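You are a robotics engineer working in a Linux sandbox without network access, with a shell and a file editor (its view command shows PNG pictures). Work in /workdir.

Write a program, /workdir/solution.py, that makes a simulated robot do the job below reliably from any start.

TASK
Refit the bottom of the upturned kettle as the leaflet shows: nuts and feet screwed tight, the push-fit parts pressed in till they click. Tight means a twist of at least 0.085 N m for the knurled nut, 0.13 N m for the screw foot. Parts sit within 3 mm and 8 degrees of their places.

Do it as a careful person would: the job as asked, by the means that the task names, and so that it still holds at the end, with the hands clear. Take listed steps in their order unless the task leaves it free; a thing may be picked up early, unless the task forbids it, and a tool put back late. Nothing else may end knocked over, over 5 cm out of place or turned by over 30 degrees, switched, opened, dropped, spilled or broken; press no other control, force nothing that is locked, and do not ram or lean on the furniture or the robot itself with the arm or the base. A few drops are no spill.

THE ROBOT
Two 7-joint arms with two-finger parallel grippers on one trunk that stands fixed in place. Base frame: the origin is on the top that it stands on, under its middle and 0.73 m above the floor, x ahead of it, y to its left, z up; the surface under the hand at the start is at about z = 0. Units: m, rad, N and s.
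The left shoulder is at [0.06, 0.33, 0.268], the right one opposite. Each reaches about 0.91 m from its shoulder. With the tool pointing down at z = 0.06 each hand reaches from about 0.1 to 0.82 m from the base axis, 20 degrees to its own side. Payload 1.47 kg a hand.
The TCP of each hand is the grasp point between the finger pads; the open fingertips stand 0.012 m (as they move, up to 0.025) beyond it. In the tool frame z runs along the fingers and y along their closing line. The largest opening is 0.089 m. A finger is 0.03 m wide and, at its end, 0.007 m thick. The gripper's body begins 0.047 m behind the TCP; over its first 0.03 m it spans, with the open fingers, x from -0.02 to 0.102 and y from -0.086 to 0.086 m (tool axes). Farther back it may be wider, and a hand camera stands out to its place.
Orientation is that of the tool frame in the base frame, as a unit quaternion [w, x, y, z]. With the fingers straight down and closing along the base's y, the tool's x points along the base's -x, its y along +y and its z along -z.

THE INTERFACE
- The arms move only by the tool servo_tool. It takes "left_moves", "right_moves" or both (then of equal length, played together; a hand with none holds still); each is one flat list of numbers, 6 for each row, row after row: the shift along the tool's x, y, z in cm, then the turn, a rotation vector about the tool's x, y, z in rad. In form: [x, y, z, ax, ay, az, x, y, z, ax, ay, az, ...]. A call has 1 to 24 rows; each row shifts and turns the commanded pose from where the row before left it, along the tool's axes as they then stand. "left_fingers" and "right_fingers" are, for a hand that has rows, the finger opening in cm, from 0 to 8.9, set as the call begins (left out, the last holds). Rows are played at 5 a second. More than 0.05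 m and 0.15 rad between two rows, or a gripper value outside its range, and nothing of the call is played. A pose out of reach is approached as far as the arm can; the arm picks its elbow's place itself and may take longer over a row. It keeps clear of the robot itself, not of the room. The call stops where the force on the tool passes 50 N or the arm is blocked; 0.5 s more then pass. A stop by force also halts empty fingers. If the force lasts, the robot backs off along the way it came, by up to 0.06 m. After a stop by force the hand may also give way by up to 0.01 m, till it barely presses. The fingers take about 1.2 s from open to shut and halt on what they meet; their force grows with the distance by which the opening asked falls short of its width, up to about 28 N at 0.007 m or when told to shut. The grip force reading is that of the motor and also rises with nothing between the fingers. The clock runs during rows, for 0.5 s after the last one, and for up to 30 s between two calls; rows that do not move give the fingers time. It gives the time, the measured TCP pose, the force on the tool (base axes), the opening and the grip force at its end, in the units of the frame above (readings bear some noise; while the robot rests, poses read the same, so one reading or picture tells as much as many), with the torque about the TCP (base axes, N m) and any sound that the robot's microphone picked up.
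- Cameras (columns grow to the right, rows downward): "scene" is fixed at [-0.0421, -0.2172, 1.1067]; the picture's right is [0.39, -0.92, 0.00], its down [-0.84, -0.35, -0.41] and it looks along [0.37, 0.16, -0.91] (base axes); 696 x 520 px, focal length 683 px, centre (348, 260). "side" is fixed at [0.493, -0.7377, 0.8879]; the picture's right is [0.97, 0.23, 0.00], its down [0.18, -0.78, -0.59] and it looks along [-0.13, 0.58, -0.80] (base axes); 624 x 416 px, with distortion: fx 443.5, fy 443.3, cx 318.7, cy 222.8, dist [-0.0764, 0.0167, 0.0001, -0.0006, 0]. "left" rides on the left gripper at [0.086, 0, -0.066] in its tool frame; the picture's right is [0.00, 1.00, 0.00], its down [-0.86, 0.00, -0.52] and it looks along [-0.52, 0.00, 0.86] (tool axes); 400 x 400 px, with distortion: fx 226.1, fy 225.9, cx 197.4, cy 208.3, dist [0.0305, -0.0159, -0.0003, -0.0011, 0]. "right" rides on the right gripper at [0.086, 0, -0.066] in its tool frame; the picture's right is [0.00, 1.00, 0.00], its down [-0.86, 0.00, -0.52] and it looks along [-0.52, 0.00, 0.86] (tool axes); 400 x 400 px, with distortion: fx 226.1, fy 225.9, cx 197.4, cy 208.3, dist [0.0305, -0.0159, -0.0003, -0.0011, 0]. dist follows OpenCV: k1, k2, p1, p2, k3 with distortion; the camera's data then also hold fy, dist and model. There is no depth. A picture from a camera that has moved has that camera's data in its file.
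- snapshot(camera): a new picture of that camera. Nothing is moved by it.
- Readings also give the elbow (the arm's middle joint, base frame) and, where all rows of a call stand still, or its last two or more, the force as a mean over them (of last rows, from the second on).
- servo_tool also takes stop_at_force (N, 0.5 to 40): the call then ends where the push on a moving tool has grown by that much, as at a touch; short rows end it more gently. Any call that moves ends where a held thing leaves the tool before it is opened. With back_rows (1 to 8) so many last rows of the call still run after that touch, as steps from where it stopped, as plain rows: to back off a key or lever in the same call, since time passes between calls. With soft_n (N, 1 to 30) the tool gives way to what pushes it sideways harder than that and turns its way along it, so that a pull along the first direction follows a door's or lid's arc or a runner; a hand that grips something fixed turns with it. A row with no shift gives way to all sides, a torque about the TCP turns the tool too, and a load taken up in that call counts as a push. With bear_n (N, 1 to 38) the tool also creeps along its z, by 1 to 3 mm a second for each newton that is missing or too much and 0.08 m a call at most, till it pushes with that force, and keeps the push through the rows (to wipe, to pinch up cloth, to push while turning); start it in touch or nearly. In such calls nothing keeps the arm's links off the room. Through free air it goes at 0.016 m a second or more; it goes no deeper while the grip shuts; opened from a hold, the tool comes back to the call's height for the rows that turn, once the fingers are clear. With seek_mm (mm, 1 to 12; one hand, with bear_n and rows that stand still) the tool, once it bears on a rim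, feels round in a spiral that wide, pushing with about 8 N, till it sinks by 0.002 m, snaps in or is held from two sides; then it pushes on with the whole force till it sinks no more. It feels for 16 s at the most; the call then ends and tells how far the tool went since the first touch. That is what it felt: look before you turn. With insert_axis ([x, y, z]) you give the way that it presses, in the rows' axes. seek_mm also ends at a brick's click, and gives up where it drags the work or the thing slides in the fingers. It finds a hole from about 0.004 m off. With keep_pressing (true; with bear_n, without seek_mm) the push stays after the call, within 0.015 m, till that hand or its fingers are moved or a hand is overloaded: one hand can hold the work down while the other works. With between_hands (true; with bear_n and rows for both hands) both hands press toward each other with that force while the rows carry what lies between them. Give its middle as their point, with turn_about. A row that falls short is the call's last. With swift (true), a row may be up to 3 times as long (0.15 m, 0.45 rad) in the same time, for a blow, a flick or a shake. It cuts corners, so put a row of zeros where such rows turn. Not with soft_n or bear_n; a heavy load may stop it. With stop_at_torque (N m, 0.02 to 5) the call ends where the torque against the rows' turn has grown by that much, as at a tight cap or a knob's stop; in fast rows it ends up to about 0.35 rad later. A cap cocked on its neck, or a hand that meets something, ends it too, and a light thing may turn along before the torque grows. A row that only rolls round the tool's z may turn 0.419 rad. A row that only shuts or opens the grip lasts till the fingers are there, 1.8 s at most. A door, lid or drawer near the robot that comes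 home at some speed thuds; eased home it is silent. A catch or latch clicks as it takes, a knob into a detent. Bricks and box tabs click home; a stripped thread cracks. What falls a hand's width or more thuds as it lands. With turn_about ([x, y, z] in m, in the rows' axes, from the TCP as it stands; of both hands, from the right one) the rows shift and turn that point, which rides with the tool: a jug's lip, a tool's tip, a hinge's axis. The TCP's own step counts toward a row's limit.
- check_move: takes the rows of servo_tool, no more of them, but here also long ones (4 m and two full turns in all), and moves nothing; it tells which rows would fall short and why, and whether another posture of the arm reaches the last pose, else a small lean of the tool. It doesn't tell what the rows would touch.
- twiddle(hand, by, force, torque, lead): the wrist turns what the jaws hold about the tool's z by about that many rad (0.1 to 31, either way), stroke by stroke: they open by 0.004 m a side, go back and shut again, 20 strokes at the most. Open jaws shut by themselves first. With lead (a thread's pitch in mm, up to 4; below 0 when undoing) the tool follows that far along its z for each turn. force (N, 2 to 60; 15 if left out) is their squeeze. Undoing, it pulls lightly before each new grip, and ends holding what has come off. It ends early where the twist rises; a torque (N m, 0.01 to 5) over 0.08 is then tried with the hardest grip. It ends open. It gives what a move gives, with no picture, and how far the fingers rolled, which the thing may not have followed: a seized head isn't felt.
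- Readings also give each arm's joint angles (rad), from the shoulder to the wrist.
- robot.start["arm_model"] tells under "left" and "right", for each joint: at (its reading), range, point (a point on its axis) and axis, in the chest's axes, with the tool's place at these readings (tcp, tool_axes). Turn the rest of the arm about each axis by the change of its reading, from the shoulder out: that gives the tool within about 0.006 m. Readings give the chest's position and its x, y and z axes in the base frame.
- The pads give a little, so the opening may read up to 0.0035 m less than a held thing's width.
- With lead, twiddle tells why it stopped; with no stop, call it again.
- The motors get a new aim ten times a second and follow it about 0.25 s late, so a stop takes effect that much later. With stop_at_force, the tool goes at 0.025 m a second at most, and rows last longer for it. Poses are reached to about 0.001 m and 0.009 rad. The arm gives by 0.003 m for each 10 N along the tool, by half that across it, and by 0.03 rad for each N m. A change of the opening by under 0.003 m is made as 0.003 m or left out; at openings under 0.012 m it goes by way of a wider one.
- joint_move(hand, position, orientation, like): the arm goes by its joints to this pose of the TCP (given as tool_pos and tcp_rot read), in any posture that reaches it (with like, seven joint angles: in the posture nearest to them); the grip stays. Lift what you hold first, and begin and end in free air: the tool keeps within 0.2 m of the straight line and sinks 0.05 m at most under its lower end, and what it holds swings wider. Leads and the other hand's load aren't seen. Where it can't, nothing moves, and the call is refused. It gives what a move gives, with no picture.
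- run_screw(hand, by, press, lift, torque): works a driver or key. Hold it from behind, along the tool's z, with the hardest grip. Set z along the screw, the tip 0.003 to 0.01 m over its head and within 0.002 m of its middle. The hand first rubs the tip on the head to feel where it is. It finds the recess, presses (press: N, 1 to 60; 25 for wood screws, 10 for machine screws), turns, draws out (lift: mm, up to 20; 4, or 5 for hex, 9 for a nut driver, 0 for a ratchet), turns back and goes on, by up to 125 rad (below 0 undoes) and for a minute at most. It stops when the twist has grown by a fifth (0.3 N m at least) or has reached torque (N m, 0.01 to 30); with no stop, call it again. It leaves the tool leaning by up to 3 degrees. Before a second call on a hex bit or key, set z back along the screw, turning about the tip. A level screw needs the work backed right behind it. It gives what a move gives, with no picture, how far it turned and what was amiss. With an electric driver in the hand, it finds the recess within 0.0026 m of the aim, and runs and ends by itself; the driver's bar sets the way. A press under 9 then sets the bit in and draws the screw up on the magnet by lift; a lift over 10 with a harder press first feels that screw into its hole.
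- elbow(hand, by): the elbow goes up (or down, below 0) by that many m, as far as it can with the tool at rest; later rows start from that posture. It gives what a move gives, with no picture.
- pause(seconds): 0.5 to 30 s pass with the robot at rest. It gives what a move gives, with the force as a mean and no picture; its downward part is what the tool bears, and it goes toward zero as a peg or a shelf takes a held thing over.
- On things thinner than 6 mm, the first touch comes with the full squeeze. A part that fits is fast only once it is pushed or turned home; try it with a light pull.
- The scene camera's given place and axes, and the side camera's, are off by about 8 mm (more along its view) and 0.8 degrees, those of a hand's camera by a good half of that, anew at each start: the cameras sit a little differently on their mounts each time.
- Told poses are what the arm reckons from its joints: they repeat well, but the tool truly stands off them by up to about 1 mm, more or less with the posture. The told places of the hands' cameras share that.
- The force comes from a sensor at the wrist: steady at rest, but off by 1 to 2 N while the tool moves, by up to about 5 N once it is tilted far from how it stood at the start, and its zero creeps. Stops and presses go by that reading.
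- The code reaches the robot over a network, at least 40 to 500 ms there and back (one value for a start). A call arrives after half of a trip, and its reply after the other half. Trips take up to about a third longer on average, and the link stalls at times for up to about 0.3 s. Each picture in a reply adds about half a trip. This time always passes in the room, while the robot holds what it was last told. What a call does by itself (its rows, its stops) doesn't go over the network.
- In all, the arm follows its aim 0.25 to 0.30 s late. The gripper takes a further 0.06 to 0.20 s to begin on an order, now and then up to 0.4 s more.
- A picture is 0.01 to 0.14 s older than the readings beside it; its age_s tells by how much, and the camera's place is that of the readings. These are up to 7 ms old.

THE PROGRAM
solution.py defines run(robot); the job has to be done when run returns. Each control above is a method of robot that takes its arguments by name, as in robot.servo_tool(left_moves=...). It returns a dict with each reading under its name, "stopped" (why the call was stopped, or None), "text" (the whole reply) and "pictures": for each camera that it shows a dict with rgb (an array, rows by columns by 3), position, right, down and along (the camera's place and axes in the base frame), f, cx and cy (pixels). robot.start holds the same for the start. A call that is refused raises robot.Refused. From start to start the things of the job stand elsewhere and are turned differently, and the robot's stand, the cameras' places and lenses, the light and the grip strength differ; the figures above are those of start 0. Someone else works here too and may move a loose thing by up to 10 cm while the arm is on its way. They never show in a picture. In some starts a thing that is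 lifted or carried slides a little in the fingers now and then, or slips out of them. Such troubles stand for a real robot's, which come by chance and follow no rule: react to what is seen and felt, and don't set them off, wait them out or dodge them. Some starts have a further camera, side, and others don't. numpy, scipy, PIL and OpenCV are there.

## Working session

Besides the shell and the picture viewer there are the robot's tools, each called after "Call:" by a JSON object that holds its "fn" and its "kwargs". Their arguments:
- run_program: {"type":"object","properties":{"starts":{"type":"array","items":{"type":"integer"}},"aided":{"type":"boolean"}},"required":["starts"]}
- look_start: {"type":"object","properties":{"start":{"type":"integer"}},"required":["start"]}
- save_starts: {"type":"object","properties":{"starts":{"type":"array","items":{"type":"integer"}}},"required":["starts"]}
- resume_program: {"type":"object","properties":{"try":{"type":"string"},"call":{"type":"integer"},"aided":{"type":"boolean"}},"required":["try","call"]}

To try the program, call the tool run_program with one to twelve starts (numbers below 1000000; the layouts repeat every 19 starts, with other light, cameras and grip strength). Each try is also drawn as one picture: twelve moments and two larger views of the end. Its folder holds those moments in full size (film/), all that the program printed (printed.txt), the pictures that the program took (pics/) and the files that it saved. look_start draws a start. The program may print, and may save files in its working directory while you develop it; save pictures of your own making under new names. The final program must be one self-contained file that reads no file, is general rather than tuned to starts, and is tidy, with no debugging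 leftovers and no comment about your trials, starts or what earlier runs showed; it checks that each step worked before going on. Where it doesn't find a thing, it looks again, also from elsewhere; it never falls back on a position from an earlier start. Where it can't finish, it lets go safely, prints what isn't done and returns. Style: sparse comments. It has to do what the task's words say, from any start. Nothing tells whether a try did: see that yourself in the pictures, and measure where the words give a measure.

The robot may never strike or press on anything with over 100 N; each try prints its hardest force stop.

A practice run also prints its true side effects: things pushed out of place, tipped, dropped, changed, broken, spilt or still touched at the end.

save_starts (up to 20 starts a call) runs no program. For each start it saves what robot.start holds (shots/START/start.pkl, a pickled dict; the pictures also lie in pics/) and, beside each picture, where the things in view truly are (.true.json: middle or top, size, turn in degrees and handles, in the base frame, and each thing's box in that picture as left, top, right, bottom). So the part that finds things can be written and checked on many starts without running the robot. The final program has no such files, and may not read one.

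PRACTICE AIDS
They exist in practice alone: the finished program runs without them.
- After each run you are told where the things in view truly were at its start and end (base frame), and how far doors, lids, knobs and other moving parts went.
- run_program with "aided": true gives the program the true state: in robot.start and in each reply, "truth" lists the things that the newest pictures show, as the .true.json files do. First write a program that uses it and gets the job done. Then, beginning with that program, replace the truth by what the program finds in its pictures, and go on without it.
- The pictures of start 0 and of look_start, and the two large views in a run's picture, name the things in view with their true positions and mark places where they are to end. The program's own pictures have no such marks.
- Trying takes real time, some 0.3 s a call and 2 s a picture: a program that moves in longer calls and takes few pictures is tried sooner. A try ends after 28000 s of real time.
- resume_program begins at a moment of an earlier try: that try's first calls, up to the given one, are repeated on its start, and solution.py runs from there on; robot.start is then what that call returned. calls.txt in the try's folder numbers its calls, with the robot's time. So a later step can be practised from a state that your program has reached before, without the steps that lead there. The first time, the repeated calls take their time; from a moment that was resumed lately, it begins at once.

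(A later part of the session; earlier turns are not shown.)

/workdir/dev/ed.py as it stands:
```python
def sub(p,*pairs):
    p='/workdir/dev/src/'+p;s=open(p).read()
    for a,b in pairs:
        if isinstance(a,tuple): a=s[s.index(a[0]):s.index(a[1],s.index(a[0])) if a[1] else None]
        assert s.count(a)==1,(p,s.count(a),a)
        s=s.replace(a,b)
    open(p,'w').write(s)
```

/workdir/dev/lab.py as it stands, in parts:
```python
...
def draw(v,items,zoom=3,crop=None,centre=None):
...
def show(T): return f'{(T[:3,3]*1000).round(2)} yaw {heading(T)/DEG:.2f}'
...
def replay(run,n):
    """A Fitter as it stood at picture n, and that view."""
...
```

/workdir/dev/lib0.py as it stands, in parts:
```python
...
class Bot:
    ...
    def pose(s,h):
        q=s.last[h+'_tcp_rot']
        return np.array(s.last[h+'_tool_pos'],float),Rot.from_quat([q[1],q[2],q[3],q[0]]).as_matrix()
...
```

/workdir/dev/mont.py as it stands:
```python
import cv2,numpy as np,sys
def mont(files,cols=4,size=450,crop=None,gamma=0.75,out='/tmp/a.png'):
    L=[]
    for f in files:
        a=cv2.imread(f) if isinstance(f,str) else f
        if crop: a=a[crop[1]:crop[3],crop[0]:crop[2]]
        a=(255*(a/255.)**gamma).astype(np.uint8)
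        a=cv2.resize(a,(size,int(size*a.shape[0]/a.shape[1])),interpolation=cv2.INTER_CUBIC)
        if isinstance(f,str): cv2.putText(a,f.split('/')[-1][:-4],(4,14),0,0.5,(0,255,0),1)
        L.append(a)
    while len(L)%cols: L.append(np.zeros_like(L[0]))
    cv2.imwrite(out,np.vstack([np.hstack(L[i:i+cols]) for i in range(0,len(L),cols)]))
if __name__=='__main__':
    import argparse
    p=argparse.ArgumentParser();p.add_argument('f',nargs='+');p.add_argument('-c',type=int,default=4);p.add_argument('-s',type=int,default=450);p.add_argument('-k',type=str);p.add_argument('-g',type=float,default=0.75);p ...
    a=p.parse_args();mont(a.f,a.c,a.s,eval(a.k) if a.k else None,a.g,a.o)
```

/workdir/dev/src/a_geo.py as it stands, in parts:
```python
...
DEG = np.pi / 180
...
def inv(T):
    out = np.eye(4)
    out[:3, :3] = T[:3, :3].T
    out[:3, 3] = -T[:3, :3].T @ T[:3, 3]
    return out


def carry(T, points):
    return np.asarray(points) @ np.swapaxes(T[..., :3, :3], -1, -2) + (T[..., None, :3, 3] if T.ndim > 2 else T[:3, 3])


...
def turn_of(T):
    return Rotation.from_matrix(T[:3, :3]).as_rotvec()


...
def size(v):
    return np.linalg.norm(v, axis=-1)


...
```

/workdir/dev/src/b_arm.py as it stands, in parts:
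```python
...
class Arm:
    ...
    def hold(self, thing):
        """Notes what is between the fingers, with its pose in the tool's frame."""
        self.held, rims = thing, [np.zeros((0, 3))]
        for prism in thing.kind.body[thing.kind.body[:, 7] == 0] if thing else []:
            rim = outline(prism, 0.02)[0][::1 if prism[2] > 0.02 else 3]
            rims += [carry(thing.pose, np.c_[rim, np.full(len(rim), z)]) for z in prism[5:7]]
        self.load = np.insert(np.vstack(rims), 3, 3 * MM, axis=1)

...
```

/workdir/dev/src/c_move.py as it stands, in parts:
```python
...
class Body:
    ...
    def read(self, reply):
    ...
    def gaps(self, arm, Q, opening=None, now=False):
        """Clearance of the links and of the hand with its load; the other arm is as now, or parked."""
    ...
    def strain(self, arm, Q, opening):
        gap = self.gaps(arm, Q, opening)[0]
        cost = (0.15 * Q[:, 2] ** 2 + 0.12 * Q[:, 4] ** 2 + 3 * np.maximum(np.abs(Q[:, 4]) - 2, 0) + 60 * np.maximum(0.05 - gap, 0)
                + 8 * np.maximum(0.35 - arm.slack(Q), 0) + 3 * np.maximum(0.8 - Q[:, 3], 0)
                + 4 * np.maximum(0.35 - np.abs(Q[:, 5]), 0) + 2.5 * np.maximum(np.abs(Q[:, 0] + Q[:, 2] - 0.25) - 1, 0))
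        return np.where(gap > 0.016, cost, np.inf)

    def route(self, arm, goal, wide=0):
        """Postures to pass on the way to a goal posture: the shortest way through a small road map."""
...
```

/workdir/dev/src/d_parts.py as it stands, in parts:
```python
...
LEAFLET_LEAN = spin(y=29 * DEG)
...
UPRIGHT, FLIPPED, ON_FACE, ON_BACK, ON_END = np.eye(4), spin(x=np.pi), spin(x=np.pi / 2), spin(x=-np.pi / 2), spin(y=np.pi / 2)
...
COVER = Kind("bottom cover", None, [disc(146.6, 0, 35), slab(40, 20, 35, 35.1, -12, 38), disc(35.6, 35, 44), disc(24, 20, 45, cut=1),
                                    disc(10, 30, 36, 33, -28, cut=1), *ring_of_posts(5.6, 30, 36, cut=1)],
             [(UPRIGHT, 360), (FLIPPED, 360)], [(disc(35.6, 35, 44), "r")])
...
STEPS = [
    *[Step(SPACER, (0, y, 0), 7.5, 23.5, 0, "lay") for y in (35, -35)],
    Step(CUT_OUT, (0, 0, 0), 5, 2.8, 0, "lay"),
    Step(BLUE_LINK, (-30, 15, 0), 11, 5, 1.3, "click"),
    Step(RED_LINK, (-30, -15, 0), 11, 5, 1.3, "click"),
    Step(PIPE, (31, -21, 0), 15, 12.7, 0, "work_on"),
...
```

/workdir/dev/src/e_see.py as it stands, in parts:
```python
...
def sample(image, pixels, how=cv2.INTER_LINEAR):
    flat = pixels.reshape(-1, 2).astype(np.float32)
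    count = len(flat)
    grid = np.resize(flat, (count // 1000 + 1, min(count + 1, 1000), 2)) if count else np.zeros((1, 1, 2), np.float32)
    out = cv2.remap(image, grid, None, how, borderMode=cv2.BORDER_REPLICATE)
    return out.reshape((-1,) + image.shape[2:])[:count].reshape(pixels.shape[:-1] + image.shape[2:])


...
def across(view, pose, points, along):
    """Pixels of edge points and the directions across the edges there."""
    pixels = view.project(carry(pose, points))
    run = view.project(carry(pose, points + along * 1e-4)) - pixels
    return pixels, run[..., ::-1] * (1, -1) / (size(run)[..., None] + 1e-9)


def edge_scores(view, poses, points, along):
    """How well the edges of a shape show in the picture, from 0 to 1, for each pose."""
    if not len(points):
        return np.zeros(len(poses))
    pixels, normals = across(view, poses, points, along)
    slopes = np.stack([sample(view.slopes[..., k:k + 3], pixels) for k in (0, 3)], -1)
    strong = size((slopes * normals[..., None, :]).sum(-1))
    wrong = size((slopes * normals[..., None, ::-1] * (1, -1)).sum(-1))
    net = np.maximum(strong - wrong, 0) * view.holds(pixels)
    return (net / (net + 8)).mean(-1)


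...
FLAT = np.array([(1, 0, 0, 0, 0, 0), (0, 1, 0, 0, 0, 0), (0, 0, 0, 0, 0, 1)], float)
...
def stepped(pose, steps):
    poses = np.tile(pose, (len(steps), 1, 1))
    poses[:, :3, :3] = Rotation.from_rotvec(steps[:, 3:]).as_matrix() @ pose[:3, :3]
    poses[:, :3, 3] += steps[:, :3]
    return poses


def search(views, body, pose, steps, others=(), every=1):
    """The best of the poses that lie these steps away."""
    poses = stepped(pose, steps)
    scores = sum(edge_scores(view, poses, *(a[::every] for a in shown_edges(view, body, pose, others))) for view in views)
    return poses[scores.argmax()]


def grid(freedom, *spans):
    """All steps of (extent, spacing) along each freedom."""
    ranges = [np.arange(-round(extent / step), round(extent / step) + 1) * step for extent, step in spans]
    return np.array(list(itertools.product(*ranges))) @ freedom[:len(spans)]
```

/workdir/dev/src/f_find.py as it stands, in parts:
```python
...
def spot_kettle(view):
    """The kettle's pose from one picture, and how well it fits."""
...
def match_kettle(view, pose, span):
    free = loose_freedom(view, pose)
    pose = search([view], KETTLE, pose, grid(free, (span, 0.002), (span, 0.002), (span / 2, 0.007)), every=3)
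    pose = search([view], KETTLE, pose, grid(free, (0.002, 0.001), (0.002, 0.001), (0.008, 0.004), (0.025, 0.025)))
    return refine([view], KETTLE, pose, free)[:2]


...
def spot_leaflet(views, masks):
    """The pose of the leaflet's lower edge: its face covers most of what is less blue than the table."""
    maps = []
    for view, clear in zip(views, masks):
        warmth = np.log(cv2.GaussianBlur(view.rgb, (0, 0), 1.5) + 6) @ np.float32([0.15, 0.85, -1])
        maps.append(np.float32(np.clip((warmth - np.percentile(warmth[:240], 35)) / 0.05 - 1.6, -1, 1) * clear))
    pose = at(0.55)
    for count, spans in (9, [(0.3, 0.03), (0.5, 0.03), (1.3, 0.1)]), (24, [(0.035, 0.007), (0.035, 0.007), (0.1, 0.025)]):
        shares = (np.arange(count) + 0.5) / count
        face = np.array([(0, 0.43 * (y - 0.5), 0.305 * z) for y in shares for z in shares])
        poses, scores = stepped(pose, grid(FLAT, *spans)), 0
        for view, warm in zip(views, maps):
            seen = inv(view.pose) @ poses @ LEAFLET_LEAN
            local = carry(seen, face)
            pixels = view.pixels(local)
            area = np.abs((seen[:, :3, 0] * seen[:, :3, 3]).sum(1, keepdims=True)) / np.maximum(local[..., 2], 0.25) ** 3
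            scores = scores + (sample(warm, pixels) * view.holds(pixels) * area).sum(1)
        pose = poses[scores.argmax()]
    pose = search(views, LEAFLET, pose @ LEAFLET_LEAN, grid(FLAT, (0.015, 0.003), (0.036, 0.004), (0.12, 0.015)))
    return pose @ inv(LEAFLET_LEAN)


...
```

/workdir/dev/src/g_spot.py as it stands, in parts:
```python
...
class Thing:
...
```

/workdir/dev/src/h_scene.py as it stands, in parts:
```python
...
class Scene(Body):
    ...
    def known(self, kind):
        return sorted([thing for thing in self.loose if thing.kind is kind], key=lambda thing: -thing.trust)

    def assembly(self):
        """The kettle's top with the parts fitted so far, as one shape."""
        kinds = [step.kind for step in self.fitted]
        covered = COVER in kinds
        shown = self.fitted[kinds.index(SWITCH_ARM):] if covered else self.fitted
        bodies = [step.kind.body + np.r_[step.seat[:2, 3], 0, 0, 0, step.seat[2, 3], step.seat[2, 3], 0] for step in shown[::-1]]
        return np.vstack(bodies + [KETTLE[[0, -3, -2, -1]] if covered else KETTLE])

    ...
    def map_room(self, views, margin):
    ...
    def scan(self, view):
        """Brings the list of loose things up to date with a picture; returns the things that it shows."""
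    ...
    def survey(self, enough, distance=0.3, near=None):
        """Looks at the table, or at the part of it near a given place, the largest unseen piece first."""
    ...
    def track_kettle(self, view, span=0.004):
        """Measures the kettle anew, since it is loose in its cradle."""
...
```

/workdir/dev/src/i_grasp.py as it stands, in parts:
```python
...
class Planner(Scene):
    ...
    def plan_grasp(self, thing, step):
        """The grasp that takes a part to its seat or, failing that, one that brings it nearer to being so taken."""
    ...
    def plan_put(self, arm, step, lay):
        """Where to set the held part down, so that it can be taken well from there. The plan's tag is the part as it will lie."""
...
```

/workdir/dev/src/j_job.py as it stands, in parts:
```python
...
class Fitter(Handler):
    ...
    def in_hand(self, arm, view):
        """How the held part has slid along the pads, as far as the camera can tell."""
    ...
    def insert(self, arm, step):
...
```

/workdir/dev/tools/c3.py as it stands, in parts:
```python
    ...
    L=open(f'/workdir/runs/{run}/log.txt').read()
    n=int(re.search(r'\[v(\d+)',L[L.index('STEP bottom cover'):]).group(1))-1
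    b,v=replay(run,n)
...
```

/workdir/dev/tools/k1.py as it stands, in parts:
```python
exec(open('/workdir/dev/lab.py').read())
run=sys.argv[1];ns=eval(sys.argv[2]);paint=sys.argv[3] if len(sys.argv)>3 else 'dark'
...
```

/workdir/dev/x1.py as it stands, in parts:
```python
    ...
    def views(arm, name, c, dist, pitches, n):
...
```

```bash
cd /workdir; ls -la runs/058_start136 | head -30; cat runs/058_start136/printed.txt; cut -c1-200 runs/058_start136/log.txt; tail -4 runs/058_start136/calls_dev.txt; tail -4 runs/058_start136/calls.txt | cut -c1-300
```

```text
total 5028
drwxr-xr-x   4 agent agent    4096 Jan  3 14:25 .
drwxr-xr-x 147 agent agent    4096 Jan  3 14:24 ..
-rw-r--r--   1 agent agent     538 Jan  1  1970 calls.txt
-rw-r--r--   1 agent agent    2476 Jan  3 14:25 calls_dev.txt
drwxr-xr-x   2 agent agent    4096 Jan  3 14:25 film
-rw-r--r--   1 agent agent 1057611 Jan  1  1970 film.png
-rw-r--r--   1 agent agent     838 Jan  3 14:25 log.txt
-rw-r--r--   1 agent agent    1720 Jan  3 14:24 model.pkl
drwxr-xr-x   2 agent agent    4096 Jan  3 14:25 pics
-rw-r--r--   1 agent agent       0 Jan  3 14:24 printed.txt
-rw-r--r--   1 agent agent  129393 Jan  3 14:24 solution.py
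-rw-r--r--   1 agent agent  487218 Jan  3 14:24 v001.pkl
-rw-r--r--   1 agent agent  487218 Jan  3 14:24 v002.pkl
-rw-r--r--   1 agent agent  488586 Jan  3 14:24 v003.pkl
-rw-r--r--   1 agent agent  488586 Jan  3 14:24 v004.pkl
-rw-r--r--   1 agent agent  488586 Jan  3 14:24 v005.pkl
-rw-r--r--   1 agent agent  488586 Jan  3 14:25 v006.pkl
-rw-r--r--   1 agent agent  488586 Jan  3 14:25 v007.pkl
-rw-r--r--   1 agent agent  488586 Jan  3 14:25 v008.pkl
    3.5    3 [v001 left real 3 cpu 1]
    7.1    6 [v002 right real 5 cpu 1]
    7.1    6 WALLS [(0.61, array([0.837, 0.24 ]), (-0.1)), (0.56, array([0.374, 0.546]), (91.4)), (0.13, array([ 0.395, -0.296]), (-89.1))]
   17.2   10 [v003 left real 30 cpu 5]
   17.2   10 CAL left 60 [451.6 -76.1 149.9] -90.2 0.59
   25.9   14 [v004 left real 39 cpu 7]
   25.9   14 CAL left 210 [461.3 -66.1 153.7] -90.3 0.75
   32.3   18 [v005 left real 47 cpu 8]
   32.3   18 CAL left 300 [451.1 -65.  149.4] -90.4 0.59
   39.0   21 [v006 left real 54 cpu 9]
   39.0   21 CAL left 150 [461.4 -74.1 150.2] -90.2 0.61
   39.0   21 LENS left [-0.1   6.41 -0.65] [-0.48  0.14 -0.77] [454.7  -70.41 154.7 ] -89.54 0.65
   46.0   25 [v007 right real 64 cpu 11]
   46.0   25 CAL right 270 [461.4 -74.6 153.3] -90.1 0.65
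   54.0   29 [v008 right real 76 cpu 13]
   46.0   24 pause r p [455.  -58.1 251.5] w 88.8 g 0.0 F [-0.2  0.3  0.2] M [-0.04 -0.03  0.  ] {'seconds': 0.5} | None | None
   50.4   26 joint r p [ 464.8 -127.1  331.3] w 88.8 g 0.1 F [-0.1  0.2  0.1] M [-0.04 -0.02 -0.01] {} | None | None
   52.9   27 joint r p [435.1 -35.9 243.6] w 88.8 g 0.2 F [-0.3 -0.6  0.3] M [ 0.1  -0.04  0.04] {} | None | None
   54.0   28 pause r p [435.3 -36.3 243.9] w 88.8 g 0.0 F [-0.4 -0.5  0.4] M [ 0.09 -0.05  0.05] {'seconds': 0.5} | None | None
26 50.4 s joint_move
27 52.9 s joint_move
28 54.0 s pause
29 54.1 s snapshot
```

```bash
cd /workdir && free -m; cat /sys/fs/cgroup/memory.max /sys/fs/cgroup/memory.events /sys/fs/cgroup/memory.peak 2>/dev/null; sed -n 1,58p dev/src/f_find.py; cat > /tmp/mm.py <<'EOF'
exec(open('/workdir/dev/lab.py').read())
import resource,tracemalloc
rss=lambda:resource.getrusage(0).ru_maxrss//1024
print('base',rss())
b,v=replay('058_start136',8)
tracemalloc.start();t=time.time()
fit,a=match_kettle(v,b.kettle,0.028);print(show(fit),a,time.time()-t,tracemalloc.get_traced_memory()[1]//2**20,rss())
EOF
timeout 120 python3 /tmp/mm.py
```

```text
               total        used        free      shared  buff/cache   available
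Mem:            3984         308        3747          13         106        3676
Swap:              0           0           0


# ---------------------------------------------------------------- finding the big things

CELL = 2.5 * MM


def level_cells(middle, reach, width, z=0.0):
    """A field of points on a level; rows run along the middle's x, columns along its y."""
    x, y = np.meshgrid(np.arange(-reach, reach, CELL), np.arange(-width, width, CELL), indexing="ij")
    return carry(middle, np.dstack([x, y, np.full_like(x, z)]))


def grain(view, cells, knee):
    """The edges that a picture shows on a level, as complex numbers with the angle of the slope doubled."""
    pixels = view.project(cells)
    plan = cv2.GaussianBlur(sample(view.soft, pixels), (0, 0), 1)
    slope = np.gradient(plan, axis=0) + 1j * np.gradient(plan, axis=1)
    doubled = (slope ** 2).sum(-1)
    return doubled / (np.abs(doubled) + knee ** 2) * view.holds(pixels)


def spot_circle(view, cells, radius, mask=1):
    """The middle of the most distinct circle on a level, and how distinct it is."""
    field = grain(view, cells, 6.0) * mask
    x, y = np.mgrid[-32:33, -32:33] * CELL
    ring = np.exp(2j * np.arctan2(y, x)) * (np.abs(np.hypot(x, y) - radius) < 0.005)
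    votes = cv2.filter2D(field.real.copy(), -1, ring.real.copy()) + cv2.filter2D(field.imag.copy(), -1, ring.imag.copy())
    return cells.reshape(-1, 3)[votes.argmax()], votes.max() / np.abs(ring).sum()


def spot_kettle(view):
    """The kettle's pose from one picture, and how well it fits."""
    pose = at(*spot_circle(view, level_cells(at(0.45), 0.5, 0.5, KETTLE_TOP), 0.07)[0])
    pose = search([view], KETTLE[:2], pose, grid(loose_freedom(view, pose), (0.006, 0.0015), (0.006, 0.0015), (0.02, 0.005)))
    steps = grid(FLAT[::-1], (0.14, 0.04), (0.003, 0.003), (0.003, 0.003))
    turned = [search([view], KETTLE[2:], pose @ at(yaw=yaw), steps) for yaw in np.arange(20) * 18 * DEG]
    turned.sort(key=lambda T: -edge_scores(view, T[None], *shown_edges(view, KETTLE[2:], T))[0])
    return max((match_kettle(view, T, 0.006) for T in turned[:3]), key=lambda fit: fit[1])


def loose_freedom(view, pose):
    """How a thing may seem shifted to a camera whose place is not known well."""
    towards = view.pose[:3, 3] - pose[:3, 3]
    return np.vstack([FLAT[:2], np.r_[towards / size(towards), 0, 0, 0], FLAT[2]])


def match_kettle(view, pose, span):
    free = loose_freedom(view, pose)
    pose = search([view], KETTLE, pose, grid(free, (span, 0.002), (span, 0.002), (span / 2, 0.007)), every=3)
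    pose = search([view], KETTLE, pose, grid(free, (0.002, 0.001), (0.002, 0.001), (0.008, 0.004), (0.025, 0.025)))
    return refine([view], KETTLE, pose, free)[:2]


def fit_lens(views, fits):
    """The camera's true place on the hand, and the kettle's pose, from the kettle as each picture alone shows it."""
    points = np.array([(x, y, z) for x in (-0.05, 0.05) for y in (-0.05, 0.05) for z in (0, 0.02)])
    shown = [view.project(carry(fit, points)) for view, fit in zip(views, fits)]
base 97
[446.67 -70.19 150.65] yaw -90.16 0.8166386 1.5317857265472412 210 424
```

```bash
cd /workdir && cat > /tmp/mm.py <<'EOF'
exec(open('/workdir/dev/lab.py').read())
import resource,tracemalloc
tracemalloc.start()
def m(name,f):
    tracemalloc.reset_peak();t=time.time()
    try: r=f()
    except StopIteration: r=None
    print(name,f'{time.time()-t:.1f}s',tracemalloc.get_traced_memory()[1]//2**20,'MB');return r
b,v=replay('058_start136',8)
print(show(m('match',lambda:match_kettle(v,b.kettle,0.028))[0]))
vs=[replay('058_start136',n)[1] for n in range(1,9)]
m('spot_kettle',lambda:spot_kettle(vs[1]))
m('room',lambda:b.map_room(vs,0))
b,v=replay('058_start137',14)
m('scan',lambda:b.scan(v))
m('track',lambda:(lambda bv:bv[0].track_kettle(bv[1],0.012))(replay('058_start137',10)))
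def stop(*a): raise StopIteration
b.go=stop
for a in b.arms: a.last_view=v
m('survey',lambda:b.survey(lambda:False))
b,v=replay('058_start137',30)
for st in STEPS[4],STEPS[11],STEPS[12]:
    t=b.known(st.kind)[0];p=m('plan '+st.kind.name,lambda:b.plan_grasp(t,st));print(round(p.cost,3))
    h=Thing(t.kind,inv(p.goal)@t.pose,1);h.width=p.tag.width;p.arm.hold(h)
    m('put',lambda:b.plan_put(p.arm,st,UPRIGHT));m('route',lambda:b.route(p.arm,p.posture,120));p.arm.hold(None)
b,v=replay('055_start114',108);b.sought=COVER
m('cover',lambda:b.scan(v))
print(resource.getrusage(0).ru_maxrss//1024)
EOF
python3 /tmp/mm.py
python3 - <<'EOF'
import sys;sys.path.insert(0,'dev')
from ed import sub
sub('e_see.py',('''        return np.zeros(len(poses))
    pixels, normals = across(view, poses, points, along)
    slopes''','''        return np.zeros(len(poses))
    if len(poses) * len(points) > 40000:
        return np.concatenate([edge_scores(view, half, points, along) for half in np.array_split(poses, 2)])
    pixels, normals = across(view, poses, points, along)
    slopes'''))
sub('c_move.py',('''        gap = self.gaps(arm, Q, opening)[0]
        cost = (0.15''','''        gap = np.concatenate([self.gaps(arm, Q[i:i + 100], opening)[0] for i in range(0, len(Q), 100)])
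        cost = (0.15'''))
EOF
echo; python3 /tmp/mm.py
```

```text
match 1.9s 218 MB
[446.67 -70.19 150.65] yaw -90.16
spot_kettle 5.6s 107 MB
room 3.4s 259 MB
scan 0.9s 140 MB
track 2.7s 603 MB
survey 2.3s 185 MB
plan red link 1.3s 185 MB
1.181

match 1.2s 11 MB
[446.67 -70.19 150.65] yaw -90.16
spot_kettle 5.4s 84 MB
room 3.5s 259 MB
scan 0.9s 91 MB
track 2.0s 86 MB
survey 3.0s 93 MB
plan red link 1.6s 99 MB
1.181Traceback (most recent call last):
  File "/tmp/mm.py", line 25, in <module>
    m('put',lambda:b.plan_put(p.arm,st,UPRIGHT));m('route',lambda:b.route(p.arm,p.posture,120));p.arm.hold(None)
    ~^^^^^^^^^^^^^^^^^^^^^^^^^^^^^^^^^^^^^^^^^^^
  File "/tmp/mm.py", line 6, in m
    try: r=f()
           ~^^
  File "/tmp/mm.py", line 25, in <lambda>
    m('put',lambda:b.plan_put(p.arm,st,UPRIGHT));m('route',lambda:b.route(p.arm,p.posture,120));p.arm.hold(None)
                   ~~~~~~~~~~^^^^^^^^^^^^^^^^^^
  File "/workdir/dev/src/i_grasp.py", line 234, in plan_put
    raise Trouble("no place to set the %s down" % held.kind.name)
Trouble: no place to set the red link down
Traceback (most recent call last):
  File "/tmp/mm.py", line 25, in <module>
    m('put',lambda:b.plan_put(p.arm,st,UPRIGHT));m('route',lambda:b.route(p.arm,p.posture,120));p.arm.hold(None)
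    ~^^^^^^^^^^^^^^^^^^^^^^^^^^^^^^^^^^^^^^^^^^^
  File "/tmp/mm.py", line 6, in m
    try: r=f()
           ~^^
  File "/tmp/mm.py", line 25, in <lambda>
    m('put',lambda:b.plan_put(p.arm,st,UPRIGHT));m('route',lambda:b.route(p.arm,p.posture,120));p.arm.hold(None)
                   ~~~~~~~~~~^^^^^^^^^^^^^^^^^^
  File "/workdir/dev/src/i_grasp.py", line 234, in plan_put
    raise Trouble("no place to set the %s down" % held.kind.name)
Trouble: no place to set the red link down
```

```bash
cd /workdir && for s in 130 137; do awk '/STEP vent cap/{c++} c>=1' runs/058_start$s/log.txt | grep -v "SURVEY\|real" | cut -c1-150 | head -42; echo; done
```

```text
 2075.1 1300 STEP vent cap
 2075.1 1300 plan vent cap left cost 2.41 1.75 lean 0 final [ 350.4 -298.8    6.8] [0. 0. 1.]
 2085.0 1306 scan [('ceramic spacer', [345.0, -301.0, 6.0], 0.75)]
 2085.0 1306 decide 1 False [(1.12, 'vent cap', [0.0, 0.0, 1.0]), (1.11, 'ceramic spacer', [0.0, 1.0, 0.0]), (1.11, 'ceramic spacer', [0.0, 1.0, 0.0])
 2092.6 1310 scan [('vent cap', [349.0, -300.0, 7.0], 0.79)]
 2092.6 1310 decide 2 False [(1.3, 'vent cap', [0.0, 0.0, 1.0]), (0.89, 'vent cap', [0.0, 1.0, 0.0]), (0.87, 'vent cap', [0.0, 1.0, 0.0]), (0.86, 'cer
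 2092.6 1310 plan vent cap left cost 2.16 1.75 lean 0 final [ 349.4 -300.     6.8] [0. 0. 1.]
 2105.1 1317 pick width 15.5 of 16.0 off [-0.33 -0.59 -0.45]
 2113.8 1324 kettle [457.05 -71.13] -91.04 0.61
 2116.6 1327 kettle [456.69 -70.88] -90.86 0.59
 2119.5 1329 over [-0.34  0.16  8.  ]
 2120.8 1330 down [-0.44 -0.34  3.8 ] limit 2.6
 2122.7 1332 work 7 [-0.64 -0.44  3.7 ] [-2.1  0.4  5.7]
 2125.2 1334 work 10 [-0.64 -0.54  3.6 ] [-1.8  0.9  8.7]
 2145.7 1338 SEEK [-0.84  0.06  3.7 ] 
 2146.6 1339 work 7 [-0.84  0.06  3.6 ] [-1.9 -1.6  6. ]
 2149.1 1341 work 10 [-1.24  0.36  3.4 ] [-0.9 -0.9  8.5]
 2151.6 1343 work 13 [-0.94  0.06  3.4 ] [-1.4  0.7 11.1]
 2155.0 1346 work 16 [-0.84 -0.14  3.3 ] [-3.2  2.1 15.6]
 2176.5 1351 SEEK [-3.94  3.16  4.  ] 
 2176.5 1351 work 7 [-3.94  3.16  4.  ] [ 2.4 -3.5  6.7]
 2179.0 1353 work 10 [-2.74  2.56  3.6 ] [ 2.5 -2.6  8.6]
 2181.5 1355 work 13 [-2.74  2.66  3.6 ] [ 0.9 -1.  11.7]
 2184.9 1358 work 16 [-2.74  2.46  3.5 ] [ 0.2 -0.2 15.2]
 2187.3 1360 work 19 [-2.84  1.86  3.3 ] [ 0.3  0.5 17.6]
 2208.8 1365 SEEK [-1.44  5.86  4.9 ] 
 2212.4 1368 draw 4 [-1.  -1.2 -1.3]
 2214.6 1369 draw 9 [-0.1  0.  -0.2]
 2214.6 1369 TROUBLE the vent cap does not go onto its seat
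 2220.7 1374 scan []
 2220.7 1374 put [ 220.  -100.     6.8] drop 0.0 lean 1 1.23
 2229.0 1380 STEP vent cap
 2234.3 1385 scan [('vent cap', [220.0, -100.0, 7.0], 0.94)]
 2234.3 1385 decide 1 False [(1.4, 'vent cap', [0.0, 0.0, 1.0]), (1.16, 'vent cap', [0.0, 0.0, -1.0]), (0.97, 'vent cap', [0.0, 1.0, 0.0]), (0.97, 'ce
 2234.3 1385 plan vent cap left cost 2.22 1.75 lean 0 final [ 220.1 -100.3    6.8] [0. 0. 1.]
 2241.4 1390 scan [('vent cap', [219.0, -100.0, 7.0], 0.63)]
 2241.4 1390 decide 2 False [(1.48, 'vent cap', [0.0, 0.0, 1.0]), (1.36, 'vent cap', [0.0, 0.0, 1.0]), (1.02, 'vent cap', [0.0, 0.0, -1.0]), (1.0, 've
 2241.4 1390 plan vent cap left cost 2.17 1.75 lean 0 final [ 220.3 -100.     6.8] [0. 0. 1.]
 2252.5 1396 pick width 15.5 of 16.0 off [ 0.19 -0.28 -0.55]
 2261.9 1403 kettle [453.51 -70.86] -89.38 0.63
 2264.8 1406 kettle [453.4  -70.58] -89.39 0.6
 2271.1 1411 over [-0.06  0.15  7.1 ]

 2232.6 1321 STEP vent cap
 2232.6 1321 plan vent cap left cost 2.18 1.65 lean 0 final [235.5 -48.9   6.8] [0. 0. 1.]
 2239.2 1326 scan [('vent cap', [235.0, -50.0, 7.0], 0.65)]
 2239.2 1326 decide 2 False [(1.25, 'vent cap', [0.0, 0.0, 1.0]), (1.03, 'vent cap', [0.0, 0.0, -1.0]), (0.98, 'vent cap', [0.0, 1.0, 0.0]), (0.92, 'c
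 2239.2 1326 plan vent cap left cost 2.07 1.65 lean 0 final [234.8 -50.4   6.8] [0. 0. 1.]
 2250.8 1332 pick width 15.7 of 16.0 off [0.07 0.13 0.35]
 2259.3 1339 kettle [404.6  -17.27] -89.11 0.63
 2262.4 1342 kettle [404.69 -17.65] -89.15 0.61
 2267.8 1346 over [-0.34 -0.27  7.5 ]
 2269.3 1347 down [ 0.26 -0.37  4.4 ] limit 2.6
 2272.3 1350 work 7 [ 0.26 -0.37  4.3 ] [0.3 0.8 6.2]
 2274.9 1352 work 10 [ 0.56 -0.67  4.3 ] [-1.2  2.1  9.4]
 2295.7 1356 SEEK [0.96 0.23 4.1 ] 
 2295.7 1356 work 7 [0.96 0.23 4.1 ] [-2.  -1.4  6.4]
 2297.3 1357 work 10 [1.16 0.03 4.1 ] [-3.1 -0.8  8.2]
 2299.9 1359 work 13 [0.96 0.03 4.  ] [-2.6  0.1 12. ]
 2302.6 1361 work 16 [ 0.86 -0.07  4.  ] [-2.1  0.3 14.4]
 2324.6 1366 SEEK [-2.14  0.63  4.3 ] 
 2324.6 1366 work 7 [-2.14  0.63  4.3 ] [ 4.1 -1.4  5.5]
 2327.2 1368 work 10 [-2.54  0.23  4.3 ] [2.9 0.2 9.1]
 2329.8 1370 work 13 [-1.24  0.33  4.2 ] [ 2.9  0.6 12.1]
 2333.4 1373 work 16 [-0.74  0.33  4.1 ] [ 1.5  1.5 16.6]
 2336.1 1375 work 19 [-0.54  0.53  3.8 ] [ 0.7  2.3 18.6]
 2358.0 1380 SEEK [-0.64  0.33  3.9 ] 
 2358.0 1380 work 7 [-0.64  0.33  3.9 ] [-0.1  1.2  6.4]
 2360.7 1382 work 10 [-0.54  0.43  3.9 ] [-0.7  0.2  8.1]
 2363.3 1384 work 13 [-0.64  0.33  3.9 ] [-0.8  0.8 12.1]
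 2366.9 1387 work 16 [-0.64  0.13  3.8 ] [-1.9  2.4 15.4]
 2369.5 1389 work 19 [-0.64  0.23  3.8 ] [-1.4  0.8 17.8]
 2376.1 1394 draw 4 [-0.1 -0.3  0.1]
 2378.1 1395 draw 9 [ 0.1 -0.1  0. ]
 2378.1 1395 TROUBLE the vent cap does not go onto its seat
 2384.5 1400 scan []
 2384.5 1400 put [200.  -40.    6.8] drop 0.0 lean 0 1.28
 2394.5 1407 STEP vent cap
 2402.1 1412 scan [('vent cap', [199.0, -39.0, 7.0], 0.87)]
 2402.1 1412 decide 1 False [(1.35, 'vent cap', [0.0, 0.0, 1.0]), (1.08, 'vent cap', [0.0, 0.0, -1.0]), (1.03, 'ceramic spacer', [0.0, 1.0, 0.0]), (1.
 2402.1 1412 plan vent cap left cost 2.14 1.65 lean 0 final [199.2 -39.3   6.8] [0. 0. 1.]
 2408.6 1416 scan [('vent cap', [198.0, -39.0, 7.0], 0.67)]
 2408.6 1416 decide 2 False [(1.42, 'vent cap', [0.0, 0.0, 1.0]), (1.3, 'vent cap', [0.0, 0.0, 1.0]), (1.0, 'vent cap', [0.0, 0.0, -1.0]), (0.95, 'ven
 2408.6 1416 plan vent cap left cost 2.08 1.65 lean 0 final [198.7 -39.4   6.8] [0. 0. 1.]
 2418.9 1421 pick width 15.7 of 16.0 off [ 0.15  0.38 -0.95]
```

```bash
cd /workdir && python3 - <<'EOF'
import sys;sys.path.insert(0,'dev')
from ed import sub
sub('f_find.py',('''        poses, scores = stepped(pose, grid(FLAT, *spans)), 0
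        for view, warm in zip(views, maps):
            seen = inv(view.pose) @ poses @ LEAFLET_LEAN
''','''        poses = stepped(pose, grid(FLAT, *spans))
        scores = np.zeros(len(poses))
        for (view, warm), some in itertools.product(zip(views, maps), np.array_split(range(len(poses)), 16)):
            seen = inv(view.pose) @ poses[some] @ LEAFLET_LEAN
'''),("scores = scores + (sample(warm","scores[some] += (sample(warm"))
EOF
sed -i 's/b.plan_put(p.arm,st,UPRIGHT)/b.plan_put(p.arm,st,UPRIGHT if p.tag.lay is None else p.tag.lay)/' /tmp/mm.py; python3 /tmp/mm.py | tr '\n' ';'; echo
cat > /tmp/v1.py <<'EOF'
import glob,re,sys,collections
cnt=collections.Counter();sk=collections.Counter();bad=collections.Counter()
for f in sorted(glob.glob('/workdir/runs/0[45][0158]_*/log.txt')):
    name=None;cur=None
    for l in open(f):
        if 'STEP' in l: name=l.split('STEP')[1].strip()
        if ' over [' in l: cnt[name]+=1;cur=0
        if 'SEEK' in l:
            cur+=1;sk[name,cur]+=1
        if 'TROUBLE' in l and 'slipped' not in l and 'stopped' not in l: bad[l.split('TROUBLE')[1].strip()]+=1
for k in cnt: print(f'{k:16s}',cnt[k],[sk[k,i] for i in (1,2,3)])
print(bad.most_common())
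EOF
python3 /tmp/v1.py
```

```text
match 1.7s 11 MB;[446.67 -70.19 150.65] yaw -90.16;spot_kettle 7.6s 84 MB;room 2.9s 85 MB;scan 1.0s 91 MB;track 1.8s 86 MB;survey 2.3s 93 MB;plan red link 1.2s 99 MB;1.181;put 4.1s 101 MB;route 0.1s 108 MB;plan switch arm 1.5s 100 MB;1.506;put 7.3s 111 MB;route 0.1s 108 MB;plan bottom cover 3.8s 100 MB;2.106;put 3.0s 102 MB;route 0.1s 111 MB;cover 7.4s 113 MB;232;
ceramic spacer   86 [18, 0, 0]
thermal cut-out  44 [2, 1, 1]
blue link        43 [0, 0, 0]
red link         43 [3, 0, 0]
steam pipe       43 [0, 0, 0]
pilot light      43 [20, 0, 0]
kettle control   45 [6, 1, 1]
knurled nut      80 [6, 0, 0]
coupler seal     40 [0, 0, 0]
switch arm       40 [3, 1, 1]
bottom cover     39 [2, 0, 0]
screw foot       113 [41, 4, 3]
switch paddle    37 [8, 1, 1]
vent cap         37 [3, 2, 2]
[('the fingers did not close on the kettle control', 7), ('the kettle control stays too high', 5), ('the fingers did not close on the ceramic spacer', 3), ('the screw foot does not go onto its seat', 2), ('the fingers did not close on the screw foot', 2), ('the bottom cover stays too high', 2), ('the switch paddle does not go onto its seat', 2), ('the kettle control does not come right', 2), ('no way to take the kettle control', 2), ('the fingers did not close on the blue link', 2), ('the vent cap does not go onto its seat', 2), ('the thermal cut-out does not go onto its seat', 1), ('the switch arm does not go onto its seat', 1), ('the fingers met something on the way to the kettle control', 1), ('the fingers did not close on the thermal cut-out', 1)]
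```

```bash
cd /workdir && cat > /tmp/v2.py <<'EOF'
exec(open('/workdir/dev/lab.py').read())
import re
ims=[]
for f in sorted(glob.glob('/workdir/runs/0[45][0158]_*/log.txt')):
    run=f.split('/')[-2];views=[]
    for l in open(f):
        m=re.search(r'\[v(\d+) ',l)
        if m: views.append(int(m.group(1)))
        if 'TROUBLE' in l and ('onto its seat' in l or 'cover stays' in l):
            n=views[-1];b,v=replay(run,n);arm=v.arm;k=arm.held.kind
            t=[t for t in v.truth if t['name']==k.name];P=arm.pose@arm.held.pose
            t=min(t,key=lambda t:size(np.array(t['centre'])-P[:3,3]),default=None)
            g,a=b.in_hand(arm,v)
            print(run,n,k.name,'true-believed (tool)',t and ((np.array(t['centre'])-carry(P,k.middle))@arm.pose[:3,:3]*1000).round(1),t and t['tilt'],'in_hand',((carry(g,k.middle)-arm.held.middle)*1000).round(1),(turn_of(g@inv(arm.held.pose))/DEG).round(1),round(a,2))
            if k is not COVER:
                im=draw(v,[(P,k.body),(b.kettle,b.assembly())],zoom=4,crop=90).copy();cv2.putText(im,run[9:],(5,20),0,.7,(0,255,255),2);ims.append(im)
mont(ims,4,360)
EOF
python3 /tmp/v2.py
```

```text
040_start79 39 thermal cut-out true-believed (tool) [-0.3 -0.8  2. ] 0 in_hand [ 1.9  0.6 -0. ] [ 0.  11.8  0. ] 0.7
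040_start79 132 switch arm true-believed (tool) [-0.1 -0.1  3. ] 4 in_hand [3.3 0.6 0. ] [-0.   5.8  0.3] 0.71
040_start80 131 screw foot true-believed (tool) [ 0.4  0.1 -0.4] 180 in_hand [-1.6 -0.6  0. ] [ 0.   8.6 -0. ] 0.59
040_start80 155 screw foot true-believed (tool) [ 1.7 -0.7 -1.6] 90 in_hand [7.8 1.  0. ] [-0.  -3.2 -0. ] 0.39
040_start84 119 bottom cover true-believed (tool) [-0.4  0.   4.1] 0 in_hand [3.1 0.5 0. ] [ 0.   1.6 -1.8] 0.5
040_start92 104 bottom cover true-believed (tool) [0.1 0.3 2.9] 0 in_hand [-0.6  0.2  0. ] [ 0.  -4.2  0.4] 0.53
041_start96 454 switch paddle true-believed (tool) [ 1.9 -0.2 -4.1] 90 in_hand [-3.4 -0.1 -0. ] [  0.1 -13.6   0.5] 0.54
041_start96 459 switch paddle true-believed (tool) [-0.6 -0.1 -4.2] 90 in_hand [-4.7 -0.2 -0. ] [ -0.1 -15.4  -0.9] 0.67
058_start130 129 vent cap true-believed (tool) None None in_hand [ 2.1  0.4 -0. ] [-0.   2.6 -0. ] 0.7
058_start137 148 vent cap true-believed (tool) None None in_hand [ 2.7 -0.2 -0. ] [-0.  1. -0.] 0.49
```

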